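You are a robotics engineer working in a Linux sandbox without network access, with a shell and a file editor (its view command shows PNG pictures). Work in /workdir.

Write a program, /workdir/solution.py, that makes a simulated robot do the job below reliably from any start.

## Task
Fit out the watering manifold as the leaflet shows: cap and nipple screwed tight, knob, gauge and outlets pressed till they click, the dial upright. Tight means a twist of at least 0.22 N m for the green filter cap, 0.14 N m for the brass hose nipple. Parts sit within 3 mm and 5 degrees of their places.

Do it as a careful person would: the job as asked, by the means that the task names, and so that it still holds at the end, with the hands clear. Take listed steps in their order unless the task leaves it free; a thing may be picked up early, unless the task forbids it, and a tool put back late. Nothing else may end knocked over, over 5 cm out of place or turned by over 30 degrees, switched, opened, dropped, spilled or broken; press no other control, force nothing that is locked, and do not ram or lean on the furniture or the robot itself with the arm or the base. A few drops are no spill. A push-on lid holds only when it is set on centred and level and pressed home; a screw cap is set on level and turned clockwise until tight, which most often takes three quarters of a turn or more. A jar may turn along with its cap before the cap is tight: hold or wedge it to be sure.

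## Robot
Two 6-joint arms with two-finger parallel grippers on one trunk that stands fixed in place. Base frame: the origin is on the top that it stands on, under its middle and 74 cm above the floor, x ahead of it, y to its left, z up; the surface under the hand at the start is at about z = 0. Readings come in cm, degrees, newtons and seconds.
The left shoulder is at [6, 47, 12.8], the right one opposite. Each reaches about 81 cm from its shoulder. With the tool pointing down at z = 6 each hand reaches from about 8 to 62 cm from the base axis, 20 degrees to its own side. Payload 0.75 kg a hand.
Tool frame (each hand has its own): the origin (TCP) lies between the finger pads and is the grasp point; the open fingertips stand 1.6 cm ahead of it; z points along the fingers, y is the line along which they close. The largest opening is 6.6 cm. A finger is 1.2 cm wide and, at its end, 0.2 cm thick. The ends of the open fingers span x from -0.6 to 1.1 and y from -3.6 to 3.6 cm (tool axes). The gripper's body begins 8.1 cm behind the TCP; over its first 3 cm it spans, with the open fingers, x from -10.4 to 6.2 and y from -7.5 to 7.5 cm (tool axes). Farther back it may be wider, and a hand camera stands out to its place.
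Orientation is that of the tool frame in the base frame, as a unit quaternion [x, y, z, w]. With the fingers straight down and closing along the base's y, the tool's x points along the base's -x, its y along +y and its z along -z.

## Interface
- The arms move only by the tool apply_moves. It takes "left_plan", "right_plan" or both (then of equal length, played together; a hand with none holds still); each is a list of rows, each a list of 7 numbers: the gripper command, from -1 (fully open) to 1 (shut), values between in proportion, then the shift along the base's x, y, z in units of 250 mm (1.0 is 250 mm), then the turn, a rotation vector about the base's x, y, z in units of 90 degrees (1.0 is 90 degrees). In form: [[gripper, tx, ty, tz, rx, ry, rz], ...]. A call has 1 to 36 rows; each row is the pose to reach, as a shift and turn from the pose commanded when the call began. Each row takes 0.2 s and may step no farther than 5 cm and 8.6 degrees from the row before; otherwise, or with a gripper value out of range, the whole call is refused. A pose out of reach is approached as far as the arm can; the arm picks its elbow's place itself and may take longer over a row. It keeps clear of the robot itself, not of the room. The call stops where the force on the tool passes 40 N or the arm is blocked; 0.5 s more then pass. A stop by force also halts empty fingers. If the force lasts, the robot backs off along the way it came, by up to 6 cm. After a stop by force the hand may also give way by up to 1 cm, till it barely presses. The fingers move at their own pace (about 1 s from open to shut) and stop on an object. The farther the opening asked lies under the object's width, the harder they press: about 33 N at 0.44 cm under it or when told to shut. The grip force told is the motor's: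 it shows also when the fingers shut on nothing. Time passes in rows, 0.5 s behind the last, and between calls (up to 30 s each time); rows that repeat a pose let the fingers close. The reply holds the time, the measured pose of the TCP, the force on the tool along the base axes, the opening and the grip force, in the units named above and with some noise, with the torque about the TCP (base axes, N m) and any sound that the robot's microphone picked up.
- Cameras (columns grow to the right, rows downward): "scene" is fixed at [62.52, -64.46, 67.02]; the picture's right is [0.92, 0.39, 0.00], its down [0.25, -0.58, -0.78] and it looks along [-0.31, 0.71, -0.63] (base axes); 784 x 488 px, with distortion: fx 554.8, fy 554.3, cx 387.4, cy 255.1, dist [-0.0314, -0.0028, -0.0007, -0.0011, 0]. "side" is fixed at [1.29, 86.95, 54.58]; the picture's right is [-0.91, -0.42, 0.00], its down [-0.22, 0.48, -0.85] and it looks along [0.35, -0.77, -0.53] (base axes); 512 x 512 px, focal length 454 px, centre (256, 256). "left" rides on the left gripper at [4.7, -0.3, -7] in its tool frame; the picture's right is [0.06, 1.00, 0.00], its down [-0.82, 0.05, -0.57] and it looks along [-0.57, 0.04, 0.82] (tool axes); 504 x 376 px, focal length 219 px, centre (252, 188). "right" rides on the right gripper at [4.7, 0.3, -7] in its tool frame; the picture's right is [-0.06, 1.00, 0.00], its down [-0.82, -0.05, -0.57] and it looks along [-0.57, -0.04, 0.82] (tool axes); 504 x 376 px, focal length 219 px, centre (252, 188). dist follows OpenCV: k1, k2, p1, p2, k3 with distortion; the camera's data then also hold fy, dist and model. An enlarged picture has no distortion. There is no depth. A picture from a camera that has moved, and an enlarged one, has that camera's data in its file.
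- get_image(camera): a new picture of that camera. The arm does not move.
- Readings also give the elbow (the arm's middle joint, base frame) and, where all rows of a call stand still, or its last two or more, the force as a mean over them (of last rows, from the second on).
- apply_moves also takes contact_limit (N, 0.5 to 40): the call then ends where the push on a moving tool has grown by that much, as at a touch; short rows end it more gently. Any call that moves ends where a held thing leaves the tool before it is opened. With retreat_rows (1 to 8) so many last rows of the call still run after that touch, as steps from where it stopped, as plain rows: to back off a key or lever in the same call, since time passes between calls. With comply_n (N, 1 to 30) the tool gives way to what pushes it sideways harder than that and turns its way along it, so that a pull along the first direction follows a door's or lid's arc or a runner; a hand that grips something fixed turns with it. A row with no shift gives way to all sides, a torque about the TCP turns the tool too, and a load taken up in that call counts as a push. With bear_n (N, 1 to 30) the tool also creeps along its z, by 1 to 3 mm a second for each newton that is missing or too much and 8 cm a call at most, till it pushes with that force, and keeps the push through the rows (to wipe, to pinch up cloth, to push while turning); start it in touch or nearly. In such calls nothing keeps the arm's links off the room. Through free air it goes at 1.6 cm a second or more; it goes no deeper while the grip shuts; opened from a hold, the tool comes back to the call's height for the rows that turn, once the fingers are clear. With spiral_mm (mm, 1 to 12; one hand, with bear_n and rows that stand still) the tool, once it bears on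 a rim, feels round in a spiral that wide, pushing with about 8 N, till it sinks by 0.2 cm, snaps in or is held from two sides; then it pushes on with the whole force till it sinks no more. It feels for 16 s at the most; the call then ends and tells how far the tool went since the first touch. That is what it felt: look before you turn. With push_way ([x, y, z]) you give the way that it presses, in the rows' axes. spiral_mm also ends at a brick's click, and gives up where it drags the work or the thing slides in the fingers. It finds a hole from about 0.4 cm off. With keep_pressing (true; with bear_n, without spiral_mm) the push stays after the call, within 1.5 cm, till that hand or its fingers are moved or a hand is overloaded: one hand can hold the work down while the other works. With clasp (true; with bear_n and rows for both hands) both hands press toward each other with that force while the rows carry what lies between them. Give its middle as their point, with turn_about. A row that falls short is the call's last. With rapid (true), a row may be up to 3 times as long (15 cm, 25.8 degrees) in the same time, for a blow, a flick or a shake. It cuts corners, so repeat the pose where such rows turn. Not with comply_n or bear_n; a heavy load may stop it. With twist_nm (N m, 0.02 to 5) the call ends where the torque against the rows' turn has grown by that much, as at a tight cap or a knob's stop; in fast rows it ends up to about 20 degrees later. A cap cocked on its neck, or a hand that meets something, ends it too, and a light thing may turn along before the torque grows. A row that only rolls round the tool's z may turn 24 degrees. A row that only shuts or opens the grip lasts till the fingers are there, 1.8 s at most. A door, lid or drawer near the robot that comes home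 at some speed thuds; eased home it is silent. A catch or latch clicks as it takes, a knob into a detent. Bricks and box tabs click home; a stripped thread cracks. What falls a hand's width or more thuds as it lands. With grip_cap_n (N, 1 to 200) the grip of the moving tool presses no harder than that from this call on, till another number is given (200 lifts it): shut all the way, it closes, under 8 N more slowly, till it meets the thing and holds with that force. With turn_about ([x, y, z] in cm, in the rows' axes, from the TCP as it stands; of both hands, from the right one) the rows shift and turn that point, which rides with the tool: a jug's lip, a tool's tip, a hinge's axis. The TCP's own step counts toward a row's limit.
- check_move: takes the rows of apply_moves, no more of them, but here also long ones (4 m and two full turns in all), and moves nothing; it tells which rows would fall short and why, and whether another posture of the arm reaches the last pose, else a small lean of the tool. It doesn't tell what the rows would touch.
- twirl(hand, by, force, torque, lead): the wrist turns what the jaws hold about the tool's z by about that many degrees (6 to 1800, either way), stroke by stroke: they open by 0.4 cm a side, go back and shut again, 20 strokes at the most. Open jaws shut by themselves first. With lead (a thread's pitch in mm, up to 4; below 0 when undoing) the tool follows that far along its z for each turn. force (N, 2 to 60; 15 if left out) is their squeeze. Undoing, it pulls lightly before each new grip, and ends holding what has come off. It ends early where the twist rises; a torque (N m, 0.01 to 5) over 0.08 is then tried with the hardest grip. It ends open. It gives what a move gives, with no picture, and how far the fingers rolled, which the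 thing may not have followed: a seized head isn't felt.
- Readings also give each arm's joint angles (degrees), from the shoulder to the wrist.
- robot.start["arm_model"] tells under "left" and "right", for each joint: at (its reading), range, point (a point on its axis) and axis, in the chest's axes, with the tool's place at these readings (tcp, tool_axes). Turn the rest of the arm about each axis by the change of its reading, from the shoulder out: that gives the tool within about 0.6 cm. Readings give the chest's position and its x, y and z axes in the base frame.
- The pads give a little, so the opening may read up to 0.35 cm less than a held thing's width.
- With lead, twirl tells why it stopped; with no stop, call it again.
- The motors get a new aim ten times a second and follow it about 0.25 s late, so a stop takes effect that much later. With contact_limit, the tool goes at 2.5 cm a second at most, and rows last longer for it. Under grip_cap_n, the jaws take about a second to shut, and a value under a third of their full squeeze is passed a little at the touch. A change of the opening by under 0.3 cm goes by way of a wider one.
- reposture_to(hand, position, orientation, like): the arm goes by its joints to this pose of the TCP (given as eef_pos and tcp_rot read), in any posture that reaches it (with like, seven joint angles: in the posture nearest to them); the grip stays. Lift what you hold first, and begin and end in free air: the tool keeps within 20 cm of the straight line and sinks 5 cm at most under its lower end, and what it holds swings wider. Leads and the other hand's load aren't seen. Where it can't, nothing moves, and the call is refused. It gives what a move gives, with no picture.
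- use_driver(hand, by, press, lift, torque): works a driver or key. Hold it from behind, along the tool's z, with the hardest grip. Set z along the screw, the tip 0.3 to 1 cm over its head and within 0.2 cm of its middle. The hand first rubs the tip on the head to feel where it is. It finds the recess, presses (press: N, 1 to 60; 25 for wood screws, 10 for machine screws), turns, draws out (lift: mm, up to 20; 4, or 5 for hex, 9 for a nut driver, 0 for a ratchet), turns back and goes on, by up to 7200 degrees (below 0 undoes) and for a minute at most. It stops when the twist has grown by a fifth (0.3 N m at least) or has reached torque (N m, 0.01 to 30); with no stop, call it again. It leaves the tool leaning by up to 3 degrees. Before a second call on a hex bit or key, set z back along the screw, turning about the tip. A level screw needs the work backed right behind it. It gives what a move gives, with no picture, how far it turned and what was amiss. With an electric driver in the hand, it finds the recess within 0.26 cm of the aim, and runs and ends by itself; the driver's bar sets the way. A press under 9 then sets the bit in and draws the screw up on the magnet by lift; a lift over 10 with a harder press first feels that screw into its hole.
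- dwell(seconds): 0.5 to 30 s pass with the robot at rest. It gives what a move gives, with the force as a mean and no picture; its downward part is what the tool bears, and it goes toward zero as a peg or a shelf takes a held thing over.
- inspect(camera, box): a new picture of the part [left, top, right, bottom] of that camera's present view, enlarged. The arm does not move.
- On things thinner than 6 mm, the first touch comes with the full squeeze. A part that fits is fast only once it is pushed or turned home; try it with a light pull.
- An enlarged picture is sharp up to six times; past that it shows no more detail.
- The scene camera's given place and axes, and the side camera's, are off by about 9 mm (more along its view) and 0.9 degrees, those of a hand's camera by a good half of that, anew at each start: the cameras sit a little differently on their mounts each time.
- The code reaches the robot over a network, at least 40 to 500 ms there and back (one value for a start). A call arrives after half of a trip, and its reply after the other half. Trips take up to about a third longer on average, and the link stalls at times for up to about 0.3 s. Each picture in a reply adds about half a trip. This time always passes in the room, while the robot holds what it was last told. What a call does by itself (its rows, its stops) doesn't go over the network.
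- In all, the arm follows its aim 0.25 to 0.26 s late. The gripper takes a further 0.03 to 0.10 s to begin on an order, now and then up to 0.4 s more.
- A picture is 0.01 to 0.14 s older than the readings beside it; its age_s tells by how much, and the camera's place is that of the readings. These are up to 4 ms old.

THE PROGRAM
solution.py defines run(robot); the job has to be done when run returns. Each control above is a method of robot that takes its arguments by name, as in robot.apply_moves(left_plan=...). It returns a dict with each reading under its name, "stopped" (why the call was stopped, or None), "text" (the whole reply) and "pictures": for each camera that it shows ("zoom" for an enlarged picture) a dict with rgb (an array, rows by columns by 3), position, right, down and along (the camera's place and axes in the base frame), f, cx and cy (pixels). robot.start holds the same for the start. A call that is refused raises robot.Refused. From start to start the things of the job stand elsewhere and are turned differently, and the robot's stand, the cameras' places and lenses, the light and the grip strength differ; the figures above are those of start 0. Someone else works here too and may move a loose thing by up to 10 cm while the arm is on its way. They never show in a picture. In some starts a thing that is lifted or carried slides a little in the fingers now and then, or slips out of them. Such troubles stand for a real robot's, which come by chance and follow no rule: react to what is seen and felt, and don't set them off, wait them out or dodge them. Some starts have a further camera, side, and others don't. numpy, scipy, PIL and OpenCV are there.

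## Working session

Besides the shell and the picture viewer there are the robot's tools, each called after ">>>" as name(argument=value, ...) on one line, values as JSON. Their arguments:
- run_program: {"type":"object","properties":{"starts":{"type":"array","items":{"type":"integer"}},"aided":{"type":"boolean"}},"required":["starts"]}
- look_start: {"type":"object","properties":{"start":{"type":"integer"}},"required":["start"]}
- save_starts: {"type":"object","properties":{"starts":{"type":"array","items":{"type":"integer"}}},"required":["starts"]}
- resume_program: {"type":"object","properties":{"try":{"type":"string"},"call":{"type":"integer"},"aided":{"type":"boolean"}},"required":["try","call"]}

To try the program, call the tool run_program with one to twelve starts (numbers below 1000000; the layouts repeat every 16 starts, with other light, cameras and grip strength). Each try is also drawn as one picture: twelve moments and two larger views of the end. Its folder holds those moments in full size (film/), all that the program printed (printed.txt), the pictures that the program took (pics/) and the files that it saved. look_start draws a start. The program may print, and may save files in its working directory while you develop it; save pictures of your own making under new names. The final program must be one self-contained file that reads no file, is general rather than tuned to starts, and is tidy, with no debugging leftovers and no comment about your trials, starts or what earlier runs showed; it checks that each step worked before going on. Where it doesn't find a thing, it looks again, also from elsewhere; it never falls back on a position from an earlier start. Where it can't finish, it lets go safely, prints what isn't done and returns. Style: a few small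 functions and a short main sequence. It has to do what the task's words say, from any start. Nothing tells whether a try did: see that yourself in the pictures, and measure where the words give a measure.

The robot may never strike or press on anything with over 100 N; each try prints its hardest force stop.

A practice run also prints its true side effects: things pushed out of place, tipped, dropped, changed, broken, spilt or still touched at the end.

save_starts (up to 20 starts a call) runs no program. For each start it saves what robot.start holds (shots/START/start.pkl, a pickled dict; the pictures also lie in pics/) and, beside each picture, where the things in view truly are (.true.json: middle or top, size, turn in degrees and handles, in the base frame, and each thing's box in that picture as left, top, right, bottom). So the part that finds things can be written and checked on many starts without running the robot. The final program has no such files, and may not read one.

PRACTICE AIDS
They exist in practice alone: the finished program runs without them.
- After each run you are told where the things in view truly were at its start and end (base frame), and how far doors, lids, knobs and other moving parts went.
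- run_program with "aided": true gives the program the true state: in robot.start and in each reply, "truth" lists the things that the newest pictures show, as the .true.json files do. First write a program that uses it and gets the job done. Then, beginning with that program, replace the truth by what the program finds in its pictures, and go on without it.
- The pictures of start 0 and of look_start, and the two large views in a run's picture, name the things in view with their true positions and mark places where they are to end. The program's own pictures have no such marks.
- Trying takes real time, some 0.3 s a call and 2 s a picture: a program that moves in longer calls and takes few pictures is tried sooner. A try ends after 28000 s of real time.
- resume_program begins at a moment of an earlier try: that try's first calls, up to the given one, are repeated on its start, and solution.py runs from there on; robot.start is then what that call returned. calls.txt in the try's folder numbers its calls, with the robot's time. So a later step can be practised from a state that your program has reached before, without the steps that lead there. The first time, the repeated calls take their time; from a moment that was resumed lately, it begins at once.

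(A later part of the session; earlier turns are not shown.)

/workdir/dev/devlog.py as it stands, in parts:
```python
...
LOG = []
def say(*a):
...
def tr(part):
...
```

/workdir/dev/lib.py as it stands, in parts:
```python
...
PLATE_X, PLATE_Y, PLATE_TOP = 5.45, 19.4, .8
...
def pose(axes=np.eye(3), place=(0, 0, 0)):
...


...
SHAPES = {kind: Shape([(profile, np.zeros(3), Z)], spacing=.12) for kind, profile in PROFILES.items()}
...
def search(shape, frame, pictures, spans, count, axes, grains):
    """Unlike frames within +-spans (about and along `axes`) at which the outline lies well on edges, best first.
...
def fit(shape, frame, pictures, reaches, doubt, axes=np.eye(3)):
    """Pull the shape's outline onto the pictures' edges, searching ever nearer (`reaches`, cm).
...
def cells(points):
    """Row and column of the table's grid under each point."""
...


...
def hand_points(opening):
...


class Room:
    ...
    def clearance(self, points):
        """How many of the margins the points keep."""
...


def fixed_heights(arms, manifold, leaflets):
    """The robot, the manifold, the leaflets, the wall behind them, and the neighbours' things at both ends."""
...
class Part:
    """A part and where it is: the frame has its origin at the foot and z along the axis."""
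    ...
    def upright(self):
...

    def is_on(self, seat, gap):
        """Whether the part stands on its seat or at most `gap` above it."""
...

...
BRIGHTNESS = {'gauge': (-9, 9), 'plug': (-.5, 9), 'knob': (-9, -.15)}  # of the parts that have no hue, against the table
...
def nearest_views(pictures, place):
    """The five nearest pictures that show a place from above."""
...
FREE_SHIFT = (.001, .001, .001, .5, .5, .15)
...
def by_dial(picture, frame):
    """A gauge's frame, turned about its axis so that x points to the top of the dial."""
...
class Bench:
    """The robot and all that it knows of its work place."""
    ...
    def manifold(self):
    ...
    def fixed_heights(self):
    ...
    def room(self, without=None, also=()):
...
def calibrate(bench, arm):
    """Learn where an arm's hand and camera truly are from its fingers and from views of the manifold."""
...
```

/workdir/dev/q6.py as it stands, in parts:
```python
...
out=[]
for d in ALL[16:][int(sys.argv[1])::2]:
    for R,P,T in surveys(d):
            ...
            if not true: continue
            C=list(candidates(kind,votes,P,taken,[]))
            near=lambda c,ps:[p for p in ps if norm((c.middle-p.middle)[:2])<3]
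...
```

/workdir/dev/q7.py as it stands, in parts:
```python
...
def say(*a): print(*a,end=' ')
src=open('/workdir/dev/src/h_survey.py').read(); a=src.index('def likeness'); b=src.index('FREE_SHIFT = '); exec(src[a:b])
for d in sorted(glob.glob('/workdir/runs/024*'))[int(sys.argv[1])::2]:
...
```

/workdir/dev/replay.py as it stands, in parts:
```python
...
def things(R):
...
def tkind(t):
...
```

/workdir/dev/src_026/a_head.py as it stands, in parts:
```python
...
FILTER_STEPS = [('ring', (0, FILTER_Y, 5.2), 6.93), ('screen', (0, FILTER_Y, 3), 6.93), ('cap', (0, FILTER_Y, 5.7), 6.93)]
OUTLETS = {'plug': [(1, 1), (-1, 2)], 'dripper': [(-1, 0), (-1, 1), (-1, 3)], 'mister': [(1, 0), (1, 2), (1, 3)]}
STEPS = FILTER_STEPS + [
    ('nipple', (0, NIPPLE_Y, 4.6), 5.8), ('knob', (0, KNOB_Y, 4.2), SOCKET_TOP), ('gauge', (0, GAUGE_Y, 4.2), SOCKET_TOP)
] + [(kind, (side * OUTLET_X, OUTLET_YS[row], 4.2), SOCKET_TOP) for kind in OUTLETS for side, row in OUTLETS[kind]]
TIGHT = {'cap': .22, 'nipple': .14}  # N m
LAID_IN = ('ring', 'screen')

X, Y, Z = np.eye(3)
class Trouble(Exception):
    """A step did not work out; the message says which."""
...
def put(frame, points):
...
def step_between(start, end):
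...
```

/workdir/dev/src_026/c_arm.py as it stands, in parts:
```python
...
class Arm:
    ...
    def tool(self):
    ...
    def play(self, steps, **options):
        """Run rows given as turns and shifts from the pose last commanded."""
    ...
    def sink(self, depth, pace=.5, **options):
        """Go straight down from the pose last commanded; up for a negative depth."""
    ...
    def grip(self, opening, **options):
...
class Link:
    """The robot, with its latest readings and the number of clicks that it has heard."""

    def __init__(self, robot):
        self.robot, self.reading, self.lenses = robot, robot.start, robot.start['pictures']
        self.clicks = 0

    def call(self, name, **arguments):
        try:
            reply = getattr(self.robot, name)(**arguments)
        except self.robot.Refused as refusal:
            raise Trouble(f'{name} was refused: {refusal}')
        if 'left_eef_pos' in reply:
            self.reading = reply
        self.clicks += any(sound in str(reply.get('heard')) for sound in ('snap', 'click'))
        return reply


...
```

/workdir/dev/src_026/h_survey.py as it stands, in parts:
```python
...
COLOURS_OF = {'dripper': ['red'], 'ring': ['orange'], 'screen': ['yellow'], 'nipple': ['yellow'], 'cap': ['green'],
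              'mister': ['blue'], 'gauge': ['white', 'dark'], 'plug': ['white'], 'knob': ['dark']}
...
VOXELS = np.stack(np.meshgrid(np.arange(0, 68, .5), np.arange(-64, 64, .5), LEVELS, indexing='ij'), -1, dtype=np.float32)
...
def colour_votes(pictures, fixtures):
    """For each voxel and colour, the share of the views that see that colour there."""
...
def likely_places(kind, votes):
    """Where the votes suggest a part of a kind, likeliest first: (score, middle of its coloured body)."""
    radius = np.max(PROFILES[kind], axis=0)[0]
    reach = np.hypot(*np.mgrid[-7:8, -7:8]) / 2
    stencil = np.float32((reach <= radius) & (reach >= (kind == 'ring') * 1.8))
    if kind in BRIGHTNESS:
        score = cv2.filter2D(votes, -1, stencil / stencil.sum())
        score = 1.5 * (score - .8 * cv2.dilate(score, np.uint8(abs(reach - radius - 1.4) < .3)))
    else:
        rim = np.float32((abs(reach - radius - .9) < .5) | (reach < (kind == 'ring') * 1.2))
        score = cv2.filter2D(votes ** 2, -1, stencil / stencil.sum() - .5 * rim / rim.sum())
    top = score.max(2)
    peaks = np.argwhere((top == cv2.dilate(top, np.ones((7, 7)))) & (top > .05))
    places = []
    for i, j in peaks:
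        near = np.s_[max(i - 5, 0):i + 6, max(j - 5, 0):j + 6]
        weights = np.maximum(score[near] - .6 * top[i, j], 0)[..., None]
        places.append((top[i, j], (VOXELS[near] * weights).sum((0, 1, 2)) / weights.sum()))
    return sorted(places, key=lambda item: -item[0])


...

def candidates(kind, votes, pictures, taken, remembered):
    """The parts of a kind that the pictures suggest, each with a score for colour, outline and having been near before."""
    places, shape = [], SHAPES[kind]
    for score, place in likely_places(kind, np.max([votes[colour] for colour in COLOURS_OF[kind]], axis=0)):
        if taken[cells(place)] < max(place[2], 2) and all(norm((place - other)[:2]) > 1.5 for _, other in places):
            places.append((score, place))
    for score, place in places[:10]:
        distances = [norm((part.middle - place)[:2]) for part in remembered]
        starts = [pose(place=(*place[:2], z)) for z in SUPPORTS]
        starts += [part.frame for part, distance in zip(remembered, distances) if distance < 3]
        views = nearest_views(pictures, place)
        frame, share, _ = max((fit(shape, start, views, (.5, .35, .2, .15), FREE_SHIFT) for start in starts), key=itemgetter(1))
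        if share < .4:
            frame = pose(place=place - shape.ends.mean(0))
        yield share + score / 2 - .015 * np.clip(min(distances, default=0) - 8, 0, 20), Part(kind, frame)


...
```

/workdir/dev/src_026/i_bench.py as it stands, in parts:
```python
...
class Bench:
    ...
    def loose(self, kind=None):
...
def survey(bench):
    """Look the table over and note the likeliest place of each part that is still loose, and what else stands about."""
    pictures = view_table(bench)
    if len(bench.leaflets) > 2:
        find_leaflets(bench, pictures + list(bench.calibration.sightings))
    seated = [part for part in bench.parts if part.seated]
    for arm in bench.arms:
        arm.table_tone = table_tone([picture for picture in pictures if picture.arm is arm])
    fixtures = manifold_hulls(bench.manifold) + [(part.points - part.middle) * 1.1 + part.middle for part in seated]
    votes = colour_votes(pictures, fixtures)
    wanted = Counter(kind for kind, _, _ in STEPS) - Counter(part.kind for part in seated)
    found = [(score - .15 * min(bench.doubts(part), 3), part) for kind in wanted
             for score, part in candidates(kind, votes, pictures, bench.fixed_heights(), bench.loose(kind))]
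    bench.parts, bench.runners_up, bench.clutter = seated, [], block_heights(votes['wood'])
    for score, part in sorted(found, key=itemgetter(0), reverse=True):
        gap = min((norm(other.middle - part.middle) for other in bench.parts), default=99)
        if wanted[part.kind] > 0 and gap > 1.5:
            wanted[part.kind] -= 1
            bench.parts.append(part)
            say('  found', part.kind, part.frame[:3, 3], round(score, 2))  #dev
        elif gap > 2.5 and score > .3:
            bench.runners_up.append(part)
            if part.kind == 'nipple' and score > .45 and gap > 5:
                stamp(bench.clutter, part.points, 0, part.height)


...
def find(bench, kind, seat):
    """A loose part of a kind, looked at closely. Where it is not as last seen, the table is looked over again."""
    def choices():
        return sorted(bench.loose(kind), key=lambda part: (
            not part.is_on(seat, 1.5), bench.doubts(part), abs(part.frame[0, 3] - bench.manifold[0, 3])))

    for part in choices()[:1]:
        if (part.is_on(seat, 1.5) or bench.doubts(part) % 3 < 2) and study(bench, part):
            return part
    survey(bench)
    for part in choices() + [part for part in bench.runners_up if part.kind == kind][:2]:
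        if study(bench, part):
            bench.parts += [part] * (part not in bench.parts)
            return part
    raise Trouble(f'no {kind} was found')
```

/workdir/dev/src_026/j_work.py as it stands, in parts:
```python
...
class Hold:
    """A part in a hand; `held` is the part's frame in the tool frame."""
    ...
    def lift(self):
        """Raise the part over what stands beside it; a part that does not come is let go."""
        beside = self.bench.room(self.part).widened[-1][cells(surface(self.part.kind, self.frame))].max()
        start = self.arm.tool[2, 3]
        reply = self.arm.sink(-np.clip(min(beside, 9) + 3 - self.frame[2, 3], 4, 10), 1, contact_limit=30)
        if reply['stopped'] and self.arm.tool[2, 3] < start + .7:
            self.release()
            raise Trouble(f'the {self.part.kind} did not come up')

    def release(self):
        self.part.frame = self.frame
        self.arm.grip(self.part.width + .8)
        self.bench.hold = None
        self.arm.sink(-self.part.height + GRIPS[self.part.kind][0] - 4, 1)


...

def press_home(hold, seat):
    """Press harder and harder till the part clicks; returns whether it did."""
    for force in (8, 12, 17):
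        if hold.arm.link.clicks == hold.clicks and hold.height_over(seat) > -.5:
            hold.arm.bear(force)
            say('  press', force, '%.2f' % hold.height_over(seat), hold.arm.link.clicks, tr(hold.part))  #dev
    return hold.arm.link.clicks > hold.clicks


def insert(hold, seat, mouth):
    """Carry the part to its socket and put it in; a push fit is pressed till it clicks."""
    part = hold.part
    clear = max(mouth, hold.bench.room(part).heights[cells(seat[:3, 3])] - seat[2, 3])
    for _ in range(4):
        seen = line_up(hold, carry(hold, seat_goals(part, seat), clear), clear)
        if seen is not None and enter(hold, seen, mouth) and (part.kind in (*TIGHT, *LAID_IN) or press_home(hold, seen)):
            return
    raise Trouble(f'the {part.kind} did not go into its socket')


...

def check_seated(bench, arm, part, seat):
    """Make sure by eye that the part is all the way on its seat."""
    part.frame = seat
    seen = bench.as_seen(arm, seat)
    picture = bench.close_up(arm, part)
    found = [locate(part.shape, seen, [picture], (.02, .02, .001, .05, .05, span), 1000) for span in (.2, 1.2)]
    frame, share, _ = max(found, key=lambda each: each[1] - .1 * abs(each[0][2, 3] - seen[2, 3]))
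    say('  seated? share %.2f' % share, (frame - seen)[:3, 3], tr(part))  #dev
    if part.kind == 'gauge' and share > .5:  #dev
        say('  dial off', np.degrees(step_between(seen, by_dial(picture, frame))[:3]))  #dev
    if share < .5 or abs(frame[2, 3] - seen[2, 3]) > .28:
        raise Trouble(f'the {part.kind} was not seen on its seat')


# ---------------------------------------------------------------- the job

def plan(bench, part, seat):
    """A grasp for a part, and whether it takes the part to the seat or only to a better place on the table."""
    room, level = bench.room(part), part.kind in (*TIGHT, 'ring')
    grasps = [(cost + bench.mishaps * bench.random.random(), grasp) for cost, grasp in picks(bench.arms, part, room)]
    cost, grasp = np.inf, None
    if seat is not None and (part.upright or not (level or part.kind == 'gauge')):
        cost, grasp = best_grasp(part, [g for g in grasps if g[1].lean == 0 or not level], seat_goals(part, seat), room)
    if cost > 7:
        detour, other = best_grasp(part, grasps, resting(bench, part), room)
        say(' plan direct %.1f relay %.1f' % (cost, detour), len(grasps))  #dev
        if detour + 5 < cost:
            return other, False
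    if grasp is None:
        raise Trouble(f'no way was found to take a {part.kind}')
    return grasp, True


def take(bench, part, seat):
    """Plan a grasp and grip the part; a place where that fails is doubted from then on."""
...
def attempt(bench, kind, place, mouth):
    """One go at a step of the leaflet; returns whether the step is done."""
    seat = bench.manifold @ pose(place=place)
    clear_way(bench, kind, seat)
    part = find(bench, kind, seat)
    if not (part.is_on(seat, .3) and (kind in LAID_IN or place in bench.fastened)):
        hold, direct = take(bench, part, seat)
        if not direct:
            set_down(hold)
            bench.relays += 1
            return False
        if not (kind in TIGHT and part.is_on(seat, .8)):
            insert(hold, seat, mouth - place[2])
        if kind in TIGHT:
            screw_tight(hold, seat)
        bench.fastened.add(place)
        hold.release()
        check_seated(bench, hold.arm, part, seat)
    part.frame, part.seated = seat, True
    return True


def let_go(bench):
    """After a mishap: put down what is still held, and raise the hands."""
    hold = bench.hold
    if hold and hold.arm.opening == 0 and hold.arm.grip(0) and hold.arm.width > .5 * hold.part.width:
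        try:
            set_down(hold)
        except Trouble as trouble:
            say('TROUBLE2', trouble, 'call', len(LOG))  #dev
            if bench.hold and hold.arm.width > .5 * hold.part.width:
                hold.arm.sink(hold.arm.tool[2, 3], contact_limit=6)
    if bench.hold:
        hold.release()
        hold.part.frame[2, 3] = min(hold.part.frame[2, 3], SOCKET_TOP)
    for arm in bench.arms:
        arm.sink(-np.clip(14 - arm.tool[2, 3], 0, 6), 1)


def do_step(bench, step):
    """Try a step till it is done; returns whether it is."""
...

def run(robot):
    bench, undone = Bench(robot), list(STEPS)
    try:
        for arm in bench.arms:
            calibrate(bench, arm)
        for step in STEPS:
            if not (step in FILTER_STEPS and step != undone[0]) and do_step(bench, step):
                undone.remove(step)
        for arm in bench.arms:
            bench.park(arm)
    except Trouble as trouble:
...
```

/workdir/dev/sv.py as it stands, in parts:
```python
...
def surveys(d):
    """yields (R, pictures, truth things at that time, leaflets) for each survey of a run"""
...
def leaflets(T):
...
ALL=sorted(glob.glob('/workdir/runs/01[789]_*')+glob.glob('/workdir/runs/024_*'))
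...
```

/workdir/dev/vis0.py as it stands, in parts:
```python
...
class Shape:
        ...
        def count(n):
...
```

View /workdir/tmp/a.png

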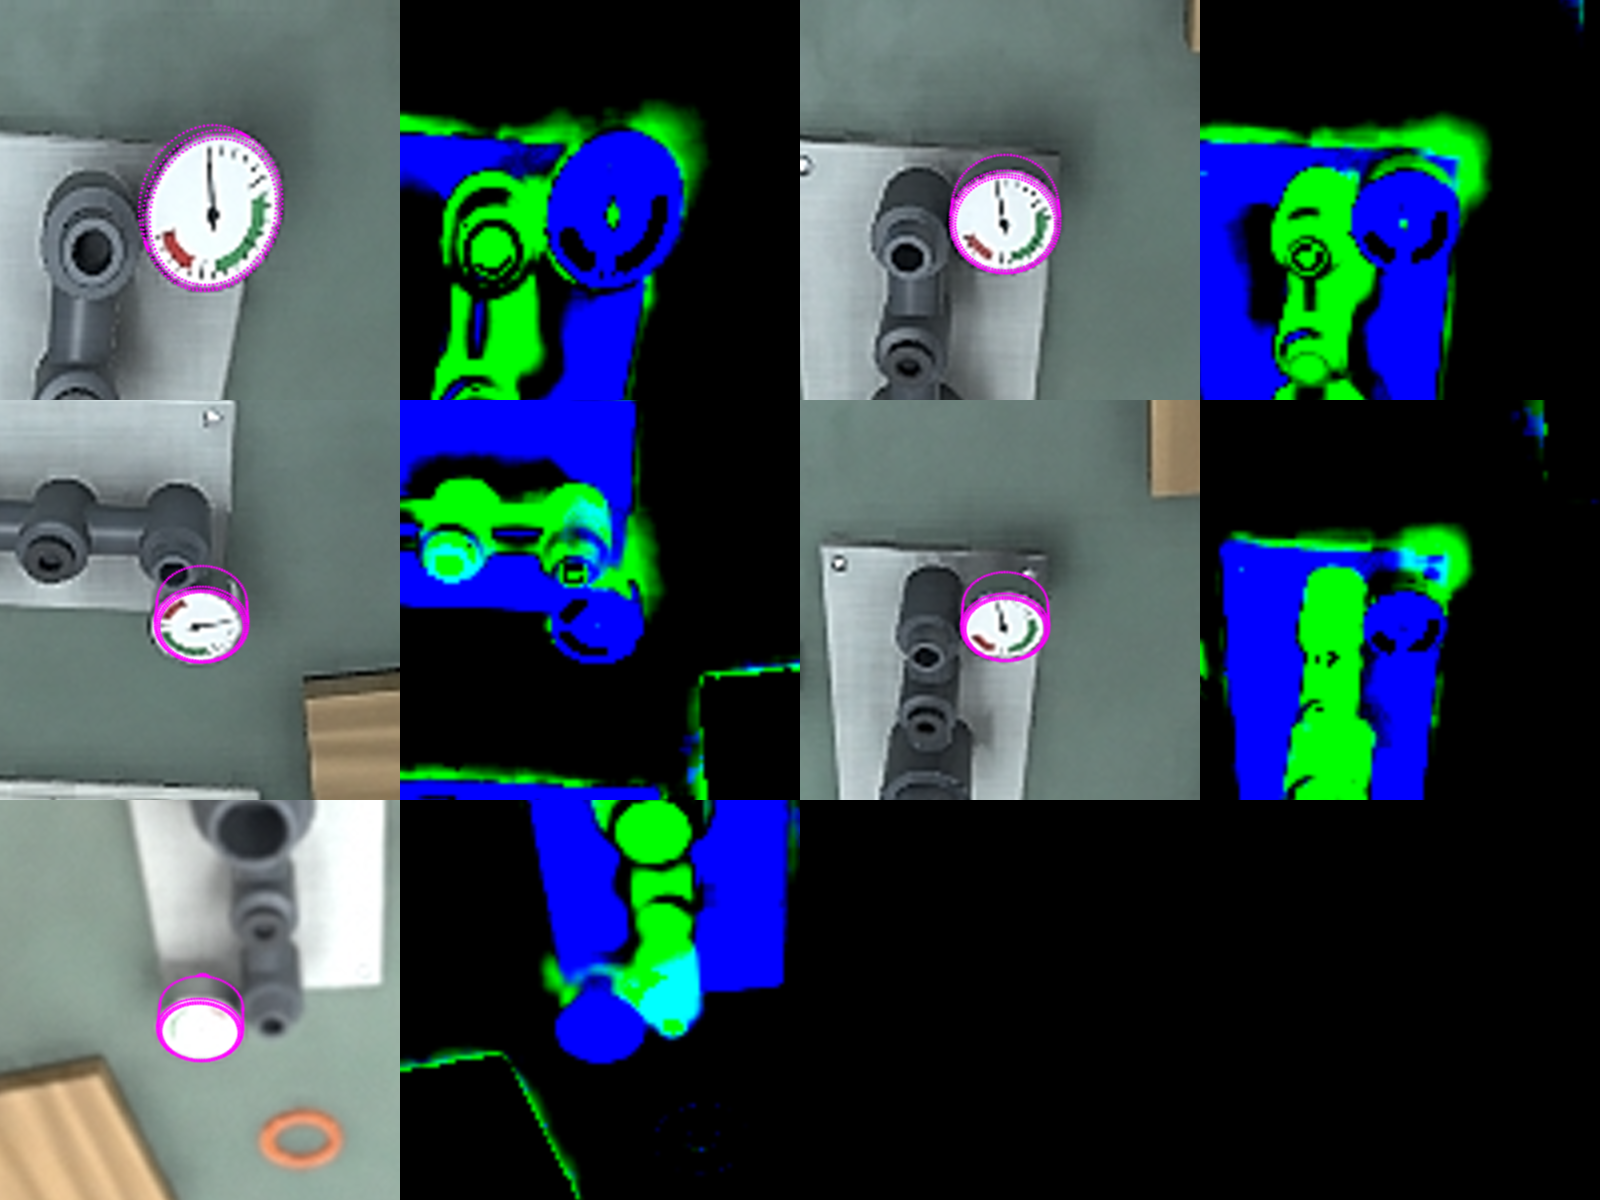

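```bash
cd /workdir/dev; cat sv.py; cat > p4.py <<'E'
from sv import *
import lib,sys
def on_plate(kind,manifold,pictures):
    shape=SHAPES[kind]
    for y in (-15,-5,5,15):
        middle=manifold@pose(place=(0,y,PLATE_TOP))
        views=nearest_views(pictures,middle[:3,3])
        for frame in search(shape,middle,views,(0,0,0,PLATE_X,5.5,0),3000,manifold[:3,:3],(.4,.25,.15))[:4]:
            yield frame
ds=[d for d in ALL if '/024_' in d or '/025_' in d]+sorted(glob.glob('/workdir/runs/026_*'))
for d in ds[int(sys.argv[1])::2]:
    for R,P,T in list(surveys(d))[:1]:
        t0=time.time(); M=R.cal.manifold
        taken=fixed_heights(R.arms,M,leaflets(things(R)))
        line=[]
        for kind in BRIGHTNESS:
            true=[t for t in T if tkind(t)==kind and .7<t['foot_top_z'][0]<.9]
            res=[]
            for f in on_plate(kind,M,P):
                if taken[cells(f[:3,3])]>2: continue
                f,s,_=fit(SHAPES[kind],f,nearest_views(P,f[:3,3]),(.35,.2,.15),FREE_SHIFT)
                res.append((any(norm(f[:2,3]-t['centre'][:2])<1 for t in true),s))
            line.append('%s true %s false %.2f'%(kind,['%.2f'%max([s for t,s in res if t],default=0)] if true else '',max([s for t,s in res if not t],default=0)))
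        print(d[-11:],'%.0fs'%(time.time()-t0),'; '.join(line),flush=True)
E
(python3 p4.py 0 > ../tmp/p4_0 & python3 p4.py 1 > ../tmp/p4_1; wait); cat ../tmp/p4_?
```

```text
from replay import *
import re
def surveys(d):
    """yields (R, pictures, truth things at that time, leaflets) for each survey of a run"""
    R=Run(d); its=[(i,t) for i,t in enumerate(R.items)]
    runs=[];cur=[]
    for i,t in its:
        if t[2]!='zoom' and abs(t[4][t[1]+'_eef_pos'][2]-27.5)<3 and t[-1]>25: cur.append(i)
        else:
            if len(cur)>=18: runs.append(cur[-18:])
            cur=[]
    if len(cur)>=18: runs.append(cur[-18:])
    for run in runs:
        P=[R.pic(i) for i in run]; seen={}
        for p in P:
            for t in p.truth or []: seen[(t['name'],round(t['centre'][0]),round(t['centre'][1]))]=t
        yield R,P,list(seen.values())
def leaflets(T):
    lf=[t for t in T if t['name']=='manifold leaflet'][0]['centre']
    return [pose(place=(lf[0]-9.65,lf[1],0)),pose(place=(lf[0]-9.65,-68,0))]
ALL=sorted(glob.glob('/workdir/runs/01[789]_*')+glob.glob('/workdir/runs/024_*'))
if __name__=='__main__':
    for d in ALL:
        print(d[-11:],[(len(P),P[0].call,sum(bool(tkind(t)) for t in T)) for R,P,T in surveys(d)],flush=True)
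024_start64 11s gauge true  false 0.00; plug true  false 0.70; knob true  false 0.38
024_start66 9s gauge true  false 0.00; plug true  false 0.00; knob true  false 0.00
024_start68 11s gauge true  false 0.32; plug true  false 0.36; knob true ['0.51'] false 0.28
024_start70 10s gauge true  false 0.37; plug true  false 0.32; knob true  false 0.00
024_start72 10s gauge true  false 0.00; plug true  false 0.62; knob true  false 0.33
024_start75 9s gauge true  false 0.00; plug true  false 0.00; knob true  false 0.00
026_start80 10s gauge true  false 0.26; plug true  false 0.69; knob true  false 0.37
026_start83 10s gauge true  false 0.00; plug true  false 0.00; knob true ['0.78'] false 0.00
026_start89 9s gauge true  false 0.00; plug true  false 0.00; knob true  false 0.00
026_start91 8s gauge true  false 0.00; plug true  false 0.00; knob true  false 0.00
024_start65 10s gauge true  false 0.35; plug true  false 0.65; knob true  false 0.00
024_start67 10s gauge true  false 0.00; plug true  false 0.00; knob true ['0.70'] false 0.34
024_start69 10s gauge true  false 0.29; plug true  false 0.00; knob true  false 0.33
024_start71 10s gauge true  false 0.36; plug true  false 0.69; knob true  false 0.41
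024_start74 9s gauge true ['0.66'] false 0.35; plug true  false 0.72; knob true  false 0.32
024_start77 9s gauge true  false 0.00; plug true  false 0.76; knob true  false 0.00
026_start82 10s gauge true  false 0.30; plug true  false 0.00; knob true  false 0.00
026_start85 10s gauge true  false 0.00; plug true  false 0.00; knob true  false 0.00
026_start90 10s gauge true ['0.62'] false 0.00; plug true  false 0.74; knob true  false 0.45
026_start93 10s gauge true  false 0.28; plug true  false 0.78; knob true  false 0.00
```

```bash
cd /workdir/dev; python3 - <<'E'
import re
def sub(f,a,b,n=1):
    s=open('src/'+f).read(); assert s.count(a)==n,(f,a,s.count(a)); open('src/'+f,'w').write(s.replace(a,b))
sub('h_survey.py','''def candidates(kind, votes, pictures, taken, remembered):
    """The parts of a kind that the pictures suggest, each with a score for colour, outline and having been near before."""
    places, shape = [], SHAPES[kind]
    for score, place in likely_places(kind, np.max([votes[colour] for colour in COLOURS_OF[kind]], axis=0)):
''','''def places_on_plate(kind, votes, pictures, manifold):
    """Like `likely_places`, but by outline: a part without a hue does not stand out against the manifold."""
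    for y in (-15, -5, 5, 15) * (kind in BRIGHTNESS):
        middle = manifold @ pose(place=(0, y, PLATE_TOP))
        views, spans = nearest_views(pictures, middle[:3, 3]), (0, 0, 0, PLATE_X, 5.5, 0)
        for frame in search(SHAPES[kind], middle, views, spans, 3000, manifold[:3, :3], (.4, .25, .15))[:3]:
            frame, share, _ = fit(SHAPES[kind], frame, views, (.35, .15), FREE_SHIFT)
            place = Part(kind, frame).middle
            vote = votes.flat[norm(VOXELS - place, axis=-1).argmin()]
            if share > .45 and vote > .5:
                yield vote / 2, place


def candidates(kind, votes, pictures, manifold, taken, remembered):
    """The parts of a kind that the pictures suggest, each with a score for colour, outline and having been near before."""
    places, shape, votes = [], SHAPES[kind], np.max([votes[colour] for colour in COLOURS_OF[kind]], axis=0)
    for score, place in sorted([*likely_places(kind, votes), *places_on_plate(kind, votes, pictures, manifold)],
                               key=itemgetter(0), reverse=True):
''')
sub('h_survey.py','''    """Where the votes suggest a part of a kind, likeliest first: (score, middle of its coloured body)."""''','''    """Where the votes suggest a part of a kind: (score, middle of its coloured body)."""''')
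sub('h_survey.py','''    places = []
    for i, j in peaks:
        near = np.s_[max(i - 5, 0):i + 6, max(j - 5, 0):j + 6]
        weights = np.maximum(score[near] - .6 * top[i, j], 0)[..., None]
        places.append((top[i, j], (VOXELS[near] * weights).sum((0, 1, 2)) / weights.sum()))
    return sorted(places, key=lambda item: -item[0])
''','''    for i, j in peaks:
        near = np.s_[max(i - 5, 0):i + 6, max(j - 5, 0):j + 6]
        weights = np.maximum(score[near] - .6 * top[i, j], 0)[..., None]
        yield top[i, j], (VOXELS[near] * weights).sum((0, 1, 2)) / weights.sum()
''')
sub('h_survey.py','for score, place in places[:10]:','for score, place in places[:12]:')
sub('i_bench.py','candidates(kind, votes, pictures, bench.fixed_heights(), bench.loose(kind))]','candidates(kind, votes, pictures, bench.manifold, taken, bench.loose(kind))]')
sub('i_bench.py','''    votes = colour_votes(pictures, fixtures)
''','''    votes, taken = colour_votes(pictures, fixtures), bench.fixed_heights()
''')
sub('i_bench.py','''            bench.parts += [part] * (part not in bench.parts)
''','''            if part not in bench.parts:
                bench.parts = [other for other in bench.parts if other not in choices()[-1:]] + [part]
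''')
E
./build.sh; sed -i 's/candidates(kind,votes,P,taken,\[\])/candidates(kind,votes,P,M,taken,[])/; s/for d in ALL\[16:\]/for d in (ALL[16:]+sorted(glob.glob("\/workdir\/runs\/026_*")))/' q6.py; (timeout 570 python3 q6.py 0 > ../tmp/q6_0.txt & timeout 570 python3 q6.py 1 > ../tmp/q6_1.txt; wait); cat ../tmp/q6_?.txt
```

```text
1695 ../solution.py
/019_start0 37 38s 
019_start13 37 35s screen 0.94 vs 0.78 (array([28., 12.]), ['nipple'])
/019_start5 37 30s 
024_start64 37 37s 
024_start64 258 27s 
024_start66 37 39s nipple 0.76 vs 0.68 (array([47., 23.]), ['screen']); gauge 0.92 vs 0.76 (array([58., 44.]), ['knob'])
024_start68 37 35s nipple 0.64 vs 0.68 (array([61., 26.]), ['screen'])
024_start68 100 36s nipple 0.64 vs 0.65 (array([60., 26.]), ['screen'])
024_start68 174 29s nipple 0.68 vs 0.66 (array([60., 26.]), ['screen']); plug 1.00 vs 0.84 (array([ 3., 39.]), [])
024_start68 317 27s 
024_start68 433 26s 
024_start68 488 27s 
024_start70 37 39s screen 0.84 vs 0.69 (array([19., 27.]), ['nipple']); nipple 0.91 vs 0.72 (array([ 29., -18.]), ['screen']); gauge 0.80 vs 0.67 (array([28., 33.]), ['knob'])
024_start72 37 35s screen 0.90 vs 0.77 (array([32., -2.]), ['nipple'])
024_start75 37 32s nipple 0.83 vs 0.71 (array([47., 32.]), ['screen'])
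024_start75 249 22s 
026_start80 37 34s 
019_start10 37 39s nipple 0.75 vs 0.60 (array([ 7., 34.]), ['screen'])
/019_start2 37 35s nipple 0.67 vs 0.71 (array([46., 23.]), ['screen']); gauge 0.94 vs 0.75 (array([58., 44.]), ['knob'])
/019_start7 37 32s nipple 0.84 vs 0.67 (array([44.,  8.]), ['screen'])
024_start65 37 37s screen 0.92 vs 0.73 (array([24., 34.]), ['nipple'])
024_start65 89 35s 
024_start65 292 30s 
024_start67 37 37s screen 0.92 vs 0.74 (array([43., -7.]), ['nipple'])
024_start67 138 31s 
024_start69 37 36s nipple 0.72 vs 0.67 (array([46., 17.]), ['screen']); knob 0.60 vs 0.46 (array([22., 12.]), ['gauge'])
024_start69 209 28s knob 0.64 vs 0.55 (array([56., 30.]), [])
024_start71 37 33s screen 0.92 vs 0.73 (array([50., -6.]), ['nipple']); nipple 0.82 vs 0.71 (array([44.,  8.]), ['screen'])
024_start74 37 33s nipple 0.71 vs 0.65 (array([ 7., 35.]), ['screen'])
024_start77 37 36s 
024_start77 99 36s screen 0.93 vs 0.82 (array([28., 12.]), ['nipple'])
024_start77 233 31s 
026_start82 37 36s nipple 0.73 vs 0.75 (array([46., 24.]), ['screen'])
```

```bash
cd /workdir; for d in runs/02[456]_*; do grep -B3 "dial off" $d/say.txt | grep "seated\|dial" | sed 's/.*share/share/' | tr '\n' ' '; echo; done | cut -c1-200; grep -h "seated?" runs/02[56]_*/say.txt | awk '{print $3}' | sort -n | head -12 | tr '\n' ' '
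```

```text
share 0.97 [0.01 0.01 0.03] T[36.5, 9.4] tilt 0 yaw -90.0 z[4.2, 8.1]    dial 1.95 0.1   dial off [ 0.12 -0.13  0.14] 
share 0.88 [ 0.    0.01 -0.05] T[36.5, 4.4] tilt 0 yaw -91.0 z[4.2, 8.1]    dial 1.97 -0.6   dial off [ 0.53  0.4  -0.64] 
share 0.95 [-0.02  0.02  0.01] T[36.5, 9.4] tilt 0 yaw -91.0 z[4.2, 8.1]    dial 1.96 -0.6   dial off [ 0.15  0.48 -0.52] 
share 0.93 [-0.02  0.04 -0.04] T[31.5, -0.6] tilt 0 yaw -90.0 z[4.2, 8.1]    dial 1.98 -0.3   dial off [-0.23  0.44 -0.31] 
share 0.96 [ 0.04 -0.01 -0.05] T[36.5, 4.4] tilt 0 yaw -91.0 z[4.2, 8.1]    dial 1.99 -0.7   dial off [ 0.09 -0.16 -0.83] 
share 0.90 [-0.01  0.01  0.06] T[36.5, 14.4] tilt 0 yaw -91.0 z[4.2, 8.1]    dial 1.94 -0.6   dial off [-0.31  0.18 -0.55] 
share 0.93 [-0.   -0.   -0.06] T[36.5, -0.6] tilt 0 yaw -92.0 z[4.2, 8.1]    dial 1.99 -0.2   dial off [-1.15  1.29 -0.23] 
share 0.98 [-0.11 -0.01 -0.01] T[36.5, -0.6] tilt 0 yaw -90.0 z[4.2, 8.1]    dial 1.97 0.2   dial off [-0.55  1.22  0.14] 
share 0.97 [ 0.06 -0.03 -0.06] T[36.5, -0.6] tilt 0 yaw -91.0 z[4.2, 8.1]    dial 1.99 -0.9   dial off [ 0.21 -0.55 -0.92] 
share 0.98 [ 0.    0.04 -0.05] T[31.5, -5.6] tilt 0 yaw -91.0 z[4.2, 8.1]    dial 1.99 -0.5   dial off [ 0.98 -0.5  -0.46] 
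share 0.93 [-0.15  0.12 -0.14] T[31.5, -5.6] tilt 0 yaw -90.0 z[4.2, 8.1]    dial 1.98 1.1   dial off [1.35 1.55 0.98] 
share 0.98 [ 0.1  -0.08  0.01] T[36.5, 9.4] tilt 0 yaw -91.0 z[4.2, 8.1]    dial 1.95 -0.9   dial off [-0.71 -1.59 -0.85] 
share 0.95 [-0.03  0.   -0.04] T[36.5, 4.4] tilt 0 yaw -91.0 z[4.2, 8.1]    dial 1.97 -1.0   dial off [-0.14  0.46 -1.  ] 
share 0.94 [ 0.01 -0.02  0.02] T[31.5, 4.4] tilt 0 yaw -91.0 z[4.2, 8.1]    dial 1.96 -0.4   dial off [-0.18 -0.33 -0.35] 

share 0.94 [-0.02 -0.08 -0.  ] T[31.5, 4.4] tilt 0 yaw -90.0 z[4.2, 8.1]    dial 1.94 -0.1   dial off [ 0.55  0.2  -0.2 ] 
share 0.97 [-0.    0.04 -0.14] T[31.5, 4.4] tilt 0 yaw -91.0 z[4.2, 8.1]    dial 1.97 -0.6   dial off [-0.09  0.15 -0.71] 
share 0.91 [-0.03  0.03 -0.12] T[36.5, 14.4] tilt 0 yaw -91.0 z[4.2, 8.1]    dial 1.99 -0.3   dial off [ 0.93  1.01 -0.26] 
share 0.98 [0.05 0.01 0.01] T[36.5, 9.4] tilt 0 yaw -91.0 z[4.2, 8.1]    dial 1.96 -0.1   dial off [-0.03 -0.46 -0.1 ] 
share 0.94 [ 0.01  0.01 -0.  ] T[36.5, 9.4] tilt 0 yaw -90.0 z[4.2, 8.1]    dial 1.97 -0.1   dial off [ 0.16  0.14 -0.15] 
share 0.97 [-0.02  0.13 -0.05] T[31.5, -0.6] tilt 0 yaw -91.0 z[4.2, 8.1]    dial 1.96 -0.8   dial off [ 0.87  0.12 -0.76] 
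share 0.97 [0.02 0.01 0.02] T[36.5, 14.4] tilt 0 yaw -90.0 z[4.2, 8.1]    dial 1.95 0.4   dial off [0.13 0.03 0.43] 
share 0.91 [ 0.01  0.   -0.02] T[31.5, 4.4] tilt 0 yaw -90.0 z[4.2, 8.1]    dial 1.95 -0.0   dial off [ 0.2   0.   -0.01] 
share 0.97 [-0.01  0.01 -0.03] T[31.5, -5.6] tilt 0 yaw -91.0 z[4.2, 8.1]    dial 1.96 -0.1   dial off [-0.39 -0.2  -0.14] 
share 0.95 [-0.02  0.02 -0.07] T[31.5, -5.6] tilt 0 yaw -90.0 z[4.2, 8.1]    dial 1.96 0.8   dial off [ 0.03 -0.08  0.83] 
share 0.94 [-0.04 -0.02  0.01] T[36.5, 9.4] tilt 0 yaw -90.0 z[4.2, 8.1]    dial 1.97 -0.1   dial off [ 0.03  0.73 -0.13] 
0.67 0.67 0.68 0.69 0.69 0.70 0.70 0.71 0.72 0.72 0.72 0.72 
```

```bash
cd /workdir/dev; cat > ed.py <<'E'
def sub(f,a,b,n=1):
    s=open('/workdir/dev/src/'+f).read(); assert s.count(a)==n,(f,a,s.count(a)); open('/workdir/dev/src/'+f,'w').write(s.replace(a,b))
E
python3 - <<'E'
from ed import sub
sub('a_head.py',"LAID_IN = ('ring', 'screen')\n","LAID_IN, PRESSED_IN = ('ring', 'screen'), ('knob', 'gauge', *OUTLETS)\n")
sub('c_arm.py','''    """The robot, with its latest readings and the number of clicks that it has heard."""''','''    """The robot, with its latest readings, the number of clicks it has heard, and where its hands were at each pop."""''')
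sub('c_arm.py','''        self.clicks = 0
''','''        self.clicks, self.pops = 0, []
''')
sub('c_arm.py','''        self.clicks += any(sound in str(reply.get('heard')) for sound in ('snap', 'click'))
''','''        heard = str(reply.get('heard'))
        self.clicks += 'snap' in heard or 'click' in heard
        if 'pop' in heard:
            self.pops.append([self.reading['left_eef_pos'], self.reading['right_eef_pos']])
''')
sub('j_work.py','''        start = self.arm.tool[2, 3]
        reply = self.arm.sink(-np.clip(min(beside, 9) + 3 - self.frame[2, 3], 4, 10), 1, contact_limit=30)
''','''        start, pops = self.arm.tool[2, 3], list(self.arm.link.pops)
        reply = self.arm.sink(-np.clip(min(beside, 9) + 3 - self.frame[2, 3], 4, 10), 1, contact_limit=30)
        self.arm.link.pops = pops  # a pop meanwhile was this part's own
''')
sub('j_work.py','''        self.part.frame = self.frame
        self.arm.grip(self.part.width + .8)
        self.bench.hold = None
''','''        """Open as widely as there is room for, and rise."""
        self.part.frame, room = self.frame, self.bench.room(self.part)
        roomy = [play for play, margins in ((1.3, 3), (1.8, 4))
                 if room.clearance(put(self.arm.tool, hand_points(self.part.width + play))) >= margins]
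        self.arm.grip(self.part.width + max(roomy, default=.8))
        say('  release', roomy)  #dev
        self.bench.hold = None
''')
sub('j_work.py','''def press_home(hold, seat):
    """Press harder and harder till the part clicks; returns whether it did."""
    for force in (8, 12, 17):''','''def press_home(hold, seat, forces=(8, 12, 17)):
    """Press harder and harder till the part clicks; returns whether it did."""
    for force in forces:''')
sub('j_work.py',"(part.kind in (*TIGHT, *LAID_IN) or press_home(hold, seen))","(part.kind not in PRESSED_IN or press_home(hold, seen))")
sub('j_work.py','''def check_seated(bench, arm, part, seat):
    """Make sure by eye that the part is all the way on its seat."""''','''def dial_askew(frame, seat):
    return norm((frame - seat)[:3, 0]) > radians(3.5)


def check_seated(bench, arm, part, seat):
    """Make sure by eye that the part is all the way on its seat, and a dial upright."""''')
sub('j_work.py','''    if part.kind == 'gauge' and share > .5:  #dev
        say('  dial off', np.degrees(step_between(seen, by_dial(picture, frame))[:3]))  #dev
''','')
sub('j_work.py','''        raise Trouble(f'the {part.kind} was not seen on its seat')
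''','''        raise Trouble(f'the {part.kind} was not seen on its seat')
    if part.kind == 'gauge' and dial_askew(by_dial(picture, frame), seen):
        raise Trouble('the dial was not upright')
''')
sub('j_work.py','''    if cost > 7:
''','''    if cost == np.inf or cost > 7 and not part.is_on(seat, .8):
''')
sub('j_work.py','''    if not (part.is_on(seat, .3) and (kind in LAID_IN or place in bench.fastened)):
        hold, direct = take(bench, part, seat)
''','''    in_place = part.is_on(seat, .3) and (kind in LAID_IN or place in bench.fastened)
    in_place &= not (kind == 'gauge' and dial_askew(part.frame, seat))
    if kind in PRESSED_IN or not in_place:
        hold, direct = take(bench, part, seat)
''')
sub('j_work.py','''        if not (kind in TIGHT and part.is_on(seat, .8)):
            insert(''','''        if in_place:
            press_home(hold, seat, (6, 10))
        elif not (kind in TIGHT and part.is_on(seat, .8)):
            insert(''')
sub('j_work.py','''        except Trouble as trouble:
            say('TROUBLE2', trouble, 'call', len(LOG))  #dev
''','''        except Trouble as trouble:
            print(f'{hold.part.kind}: {trouble}')
            say('TROUBLE2', trouble, 'call', len(LOG))  #dev
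''')
sub('j_work.py','''def run(robot):
    bench, undone = Bench(robot), list(STEPS)
    try:
        for arm in bench.arms:
            calibrate(bench, arm)
        for step in STEPS:
            if not (step in FILTER_STEPS and step != undone[0]) and do_step(bench, step):
                undone.remove(step)
''','''def press_again(bench, undone):
    """A pop tells that a push fit has let go: press the nearest ones once more, till one of them clicks."""
    for _ in range(4):
        if not bench.link.pops:
            return
        hands, clicks = bench.link.pops.pop(), bench.link.clicks
        pressed = [step for step in STEPS if step[0] in PRESSED_IN and step not in undone]
        for step in sorted(pressed, key=lambda step: norm(hands - put(bench.manifold, step[1]), axis=1).min())[:3]:
            if bench.link.clicks == clicks:
                min(bench.parts, key=lambda part: norm(part.frame[:3, 3] - put(bench.manifold, step[1]))).seated = False
                undone.append(step)
                if do_step(bench, step):
                    undone.remove(step)


def run(robot):
    bench, undone = Bench(robot), list(STEPS)
    try:
        for arm in bench.arms:
            calibrate(bench, arm)
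        for step in STEPS:
            if not (step in FILTER_STEPS and step != undone[0]) and do_step(bench, step):
                undone.remove(step)
            press_again(bench, undone)
''')
E
cat > x7.py <<'E'

# dev only: faults put in on purpose, to exercise the recovery
STEPS[:] = [STEPS[i] for i in (4, 5, 6, 8, 9, 11)]
_n = Counter()
_release, _carry = Hold.release, carry
def _faulty_release(self):
    kind = self.part.kind
    if self.arm.link.clicks > self.clicks and not _n['r', kind]:
        _n['r', kind] += 1
        if kind in ('dripper', 'mister'):
            for k in range(20):
                if 'pop' in str(self.arm.sink(-.15).get('heard')): break
            say('FAULT pulled', kind, tr(self.part))
        if kind == 'gauge':
            self.arm.play([np.r_[0, 0, radians(7) * k, 0, 0, 0] for k in (1, 2)])
            say('FAULT turned', kind, tr(self.part))
        if kind == 'plug':
            self.arm.link.pops.append([self.arm.tool[:3, 3], (0, 0, 99)])
            say('FAULT false pop')
    _release(self)
Hold.release = _faulty_release
E
./build.sh x7.py
```

```text
1749 ../solution.py
```

>>> run_program(starts=[86,87], aided=true)

```text
start 86: the program ran to its end; ended at 762 s after 437 calls; force stops 0; side effects: none; picture: runs/028_start86/film.png
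truly, at the start (base frame, cm): yellow filter screen middle [29.1, -17.1, 2.9], turned -103.0 degrees; orange seal ring middle [22.2, 11.8, 0.3], turned 26.0 degrees; green filter cap middle [41.0, 8.9, 2.8], turned -69.0 degrees; brass hose nipple middle [17.8, 27.4, 2.1], turned 81.0 degrees; black tap knob middle [25.8, 33.4, 1.7], turned 6.0 degrees; pressure gauge middle [49.9, 4.2, 2.0], turned -129.0 degrees; white blanking plug middle [47.2, -6.8, 1.5], turned 132.0 degrees; white blanking plug middle [17.6, -17.7, 1.5], turned -30.0 degrees; red dripper middle [27.5, -1.6, 2.1], turned -176.0 degrees; red dripper middle [58.1, -26.7, 2.1], turned 81.0 degrees; red dripper middle [42.3, -25.3, 2.1], turned -26.0 degrees; blue mister middle [36.4, -36.7, 4.2], turned -93.0 degrees; blue mister middle [41.9, -31.4, 4.2], turned -93.0 degrees; blue mister middle [41.6, -37.0, 4.2], turned -93.0 degrees; outlet block middle [34.0, -33.7, 0.9], turned -93.0 degrees; manifold leaflet middle [64.2, 4.5, 13.3], turned -89.0 degrees
truly, at the end (base frame, cm): yellow filter screen middle [29.1, -17.1, 2.9], turned -103.0 degrees; orange seal ring middle [22.2, 11.8, 0.3], turned 26.0 degrees; green filter cap middle [41.0, 8.9, 2.8], turned -69.0 degrees; brass hose nipple middle [17.8, 27.4, 2.1], turned 81.0 degrees; black tap knob middle [36.5, 11.2, 5.9], turned -25.0 degrees; pressure gauge middle [36.5, -0.6, 6.2], turned -90.0 degrees; white blanking plug middle [45.2, -13.0, 0.8], turned 163.0 degrees; white blanking plug middle [39.5, -9.4, 5.7], turned -31.0 degrees; red dripper middle [33.5, -9.4, 6.3], turned -102.0 degrees; red dripper middle [58.1, -26.7, 2.1], turned 81.0 degrees; red dripper middle [33.5, -5.2, 6.3], turned -1.0 degrees; blue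 mister middle [39.5, -5.2, 7.8], turned -97.0 degrees; blue mister middle [41.7, -31.6, 4.2], turned -94.0 degrees; blue mister middle [41.3, -37.1, 4.2], turned -94.0 degrees; eye nut middle [26.5, -51.5, 1.8], turned 0.0 degrees; dark slat middle [33.0, -55.5, 0.8], turned -92.0 degrees
gauge: the dial was not upright
The manifold is fitted out.
calls 438 real 1140 cpu 183

start 87: the program ran to its end; ended at 811 s after 405 calls; force stops 0; side effects: none; picture: runs/028_start87/film.png
truly, at the start (base frame, cm): yellow filter screen middle [44.2, 8.8, 2.9], turned 31.0 degrees; orange seal ring middle [15.5, 35.4, 0.3], turned -59.0 degrees; green filter cap middle [19.1, 16.1, 2.0], turned 9.0 degrees; brass hose nipple middle [50.3, -5.1, 2.1], turned 140.0 degrees; black tap knob middle [41.0, 19.2, 1.7], turned -109.0 degrees; pressure gauge middle [47.9, 34.8, 2.0], turned 157.0 degrees; white blanking plug middle [27.3, -7.2, 1.5], turned 98.0 degrees; white blanking plug middle [22.0, -19.6, 1.5], turned -156.0 degrees; red dripper middle [8.5, -25.7, 2.1], turned -128.0 degrees; red dripper middle [34.4, 0.7, 2.9], turned -88.0 degrees; red dripper middle [25.2, 2.0, 2.1], turned -158.0 degrees; blue mister middle [37.6, -38.2, 4.2], turned -95.0 degrees; blue mister middle [43.2, -33.0, 4.2], turned -95.0 degrees; blue mister middle [42.8, -38.6, 4.2], turned -95.0 degrees; outlet block middle [35.2, -35.2, 0.9], turned -95.0 degrees; fitting block middle [40.1, 32.8, 0.9], turned -70.0 degrees
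truly, at the end (base frame, cm): yellow filter screen middle [44.2, 8.8, 2.9], turned 31.0 degrees; orange seal ring middle [15.5, 35.4, 0.3], turned -59.0 degrees; green filter cap middle [19.1, 16.1, 2.0], turned 9.0 degrees; brass hose nipple middle [50.3, -5.1, 2.1], turned 140.0 degrees; black tap knob middle [36.5, 11.2, 5.9], turned -79.0 degrees; pressure gauge middle [36.5, -0.6, 6.2], turned -90.0 degrees; white blanking plug middle [39.5, -9.4, 5.7], turned 100.0 degrees; white blanking plug middle [22.0, -19.6, 1.5], turned -156.0 degrees; red dripper middle [8.5, -25.7, 2.1], turned -128.0 degrees; red dripper middle [33.5, -9.4, 6.3], turned -13.0 degrees; red dripper middle [33.5, -5.2, 6.3], turned -127.0 degrees; blue mister middle [39.5, -5.2, 7.8], turned -100.0 degrees; blue mister middle [43.0, -33.3, 4.2], turned -96.0 degrees; blue mister middle [42.4, -38.9, 4.2], turned -96.0 degrees; eye nut middle [26.5, -51.5, 1.8], turned 0.0 degrees; dark slat middle [33.0, -55.5, 0.8], turned -92.0 degrees
gauge: the dial was not upright
The manifold is fitted out.
calls 406 real 1140 cpu 152
```

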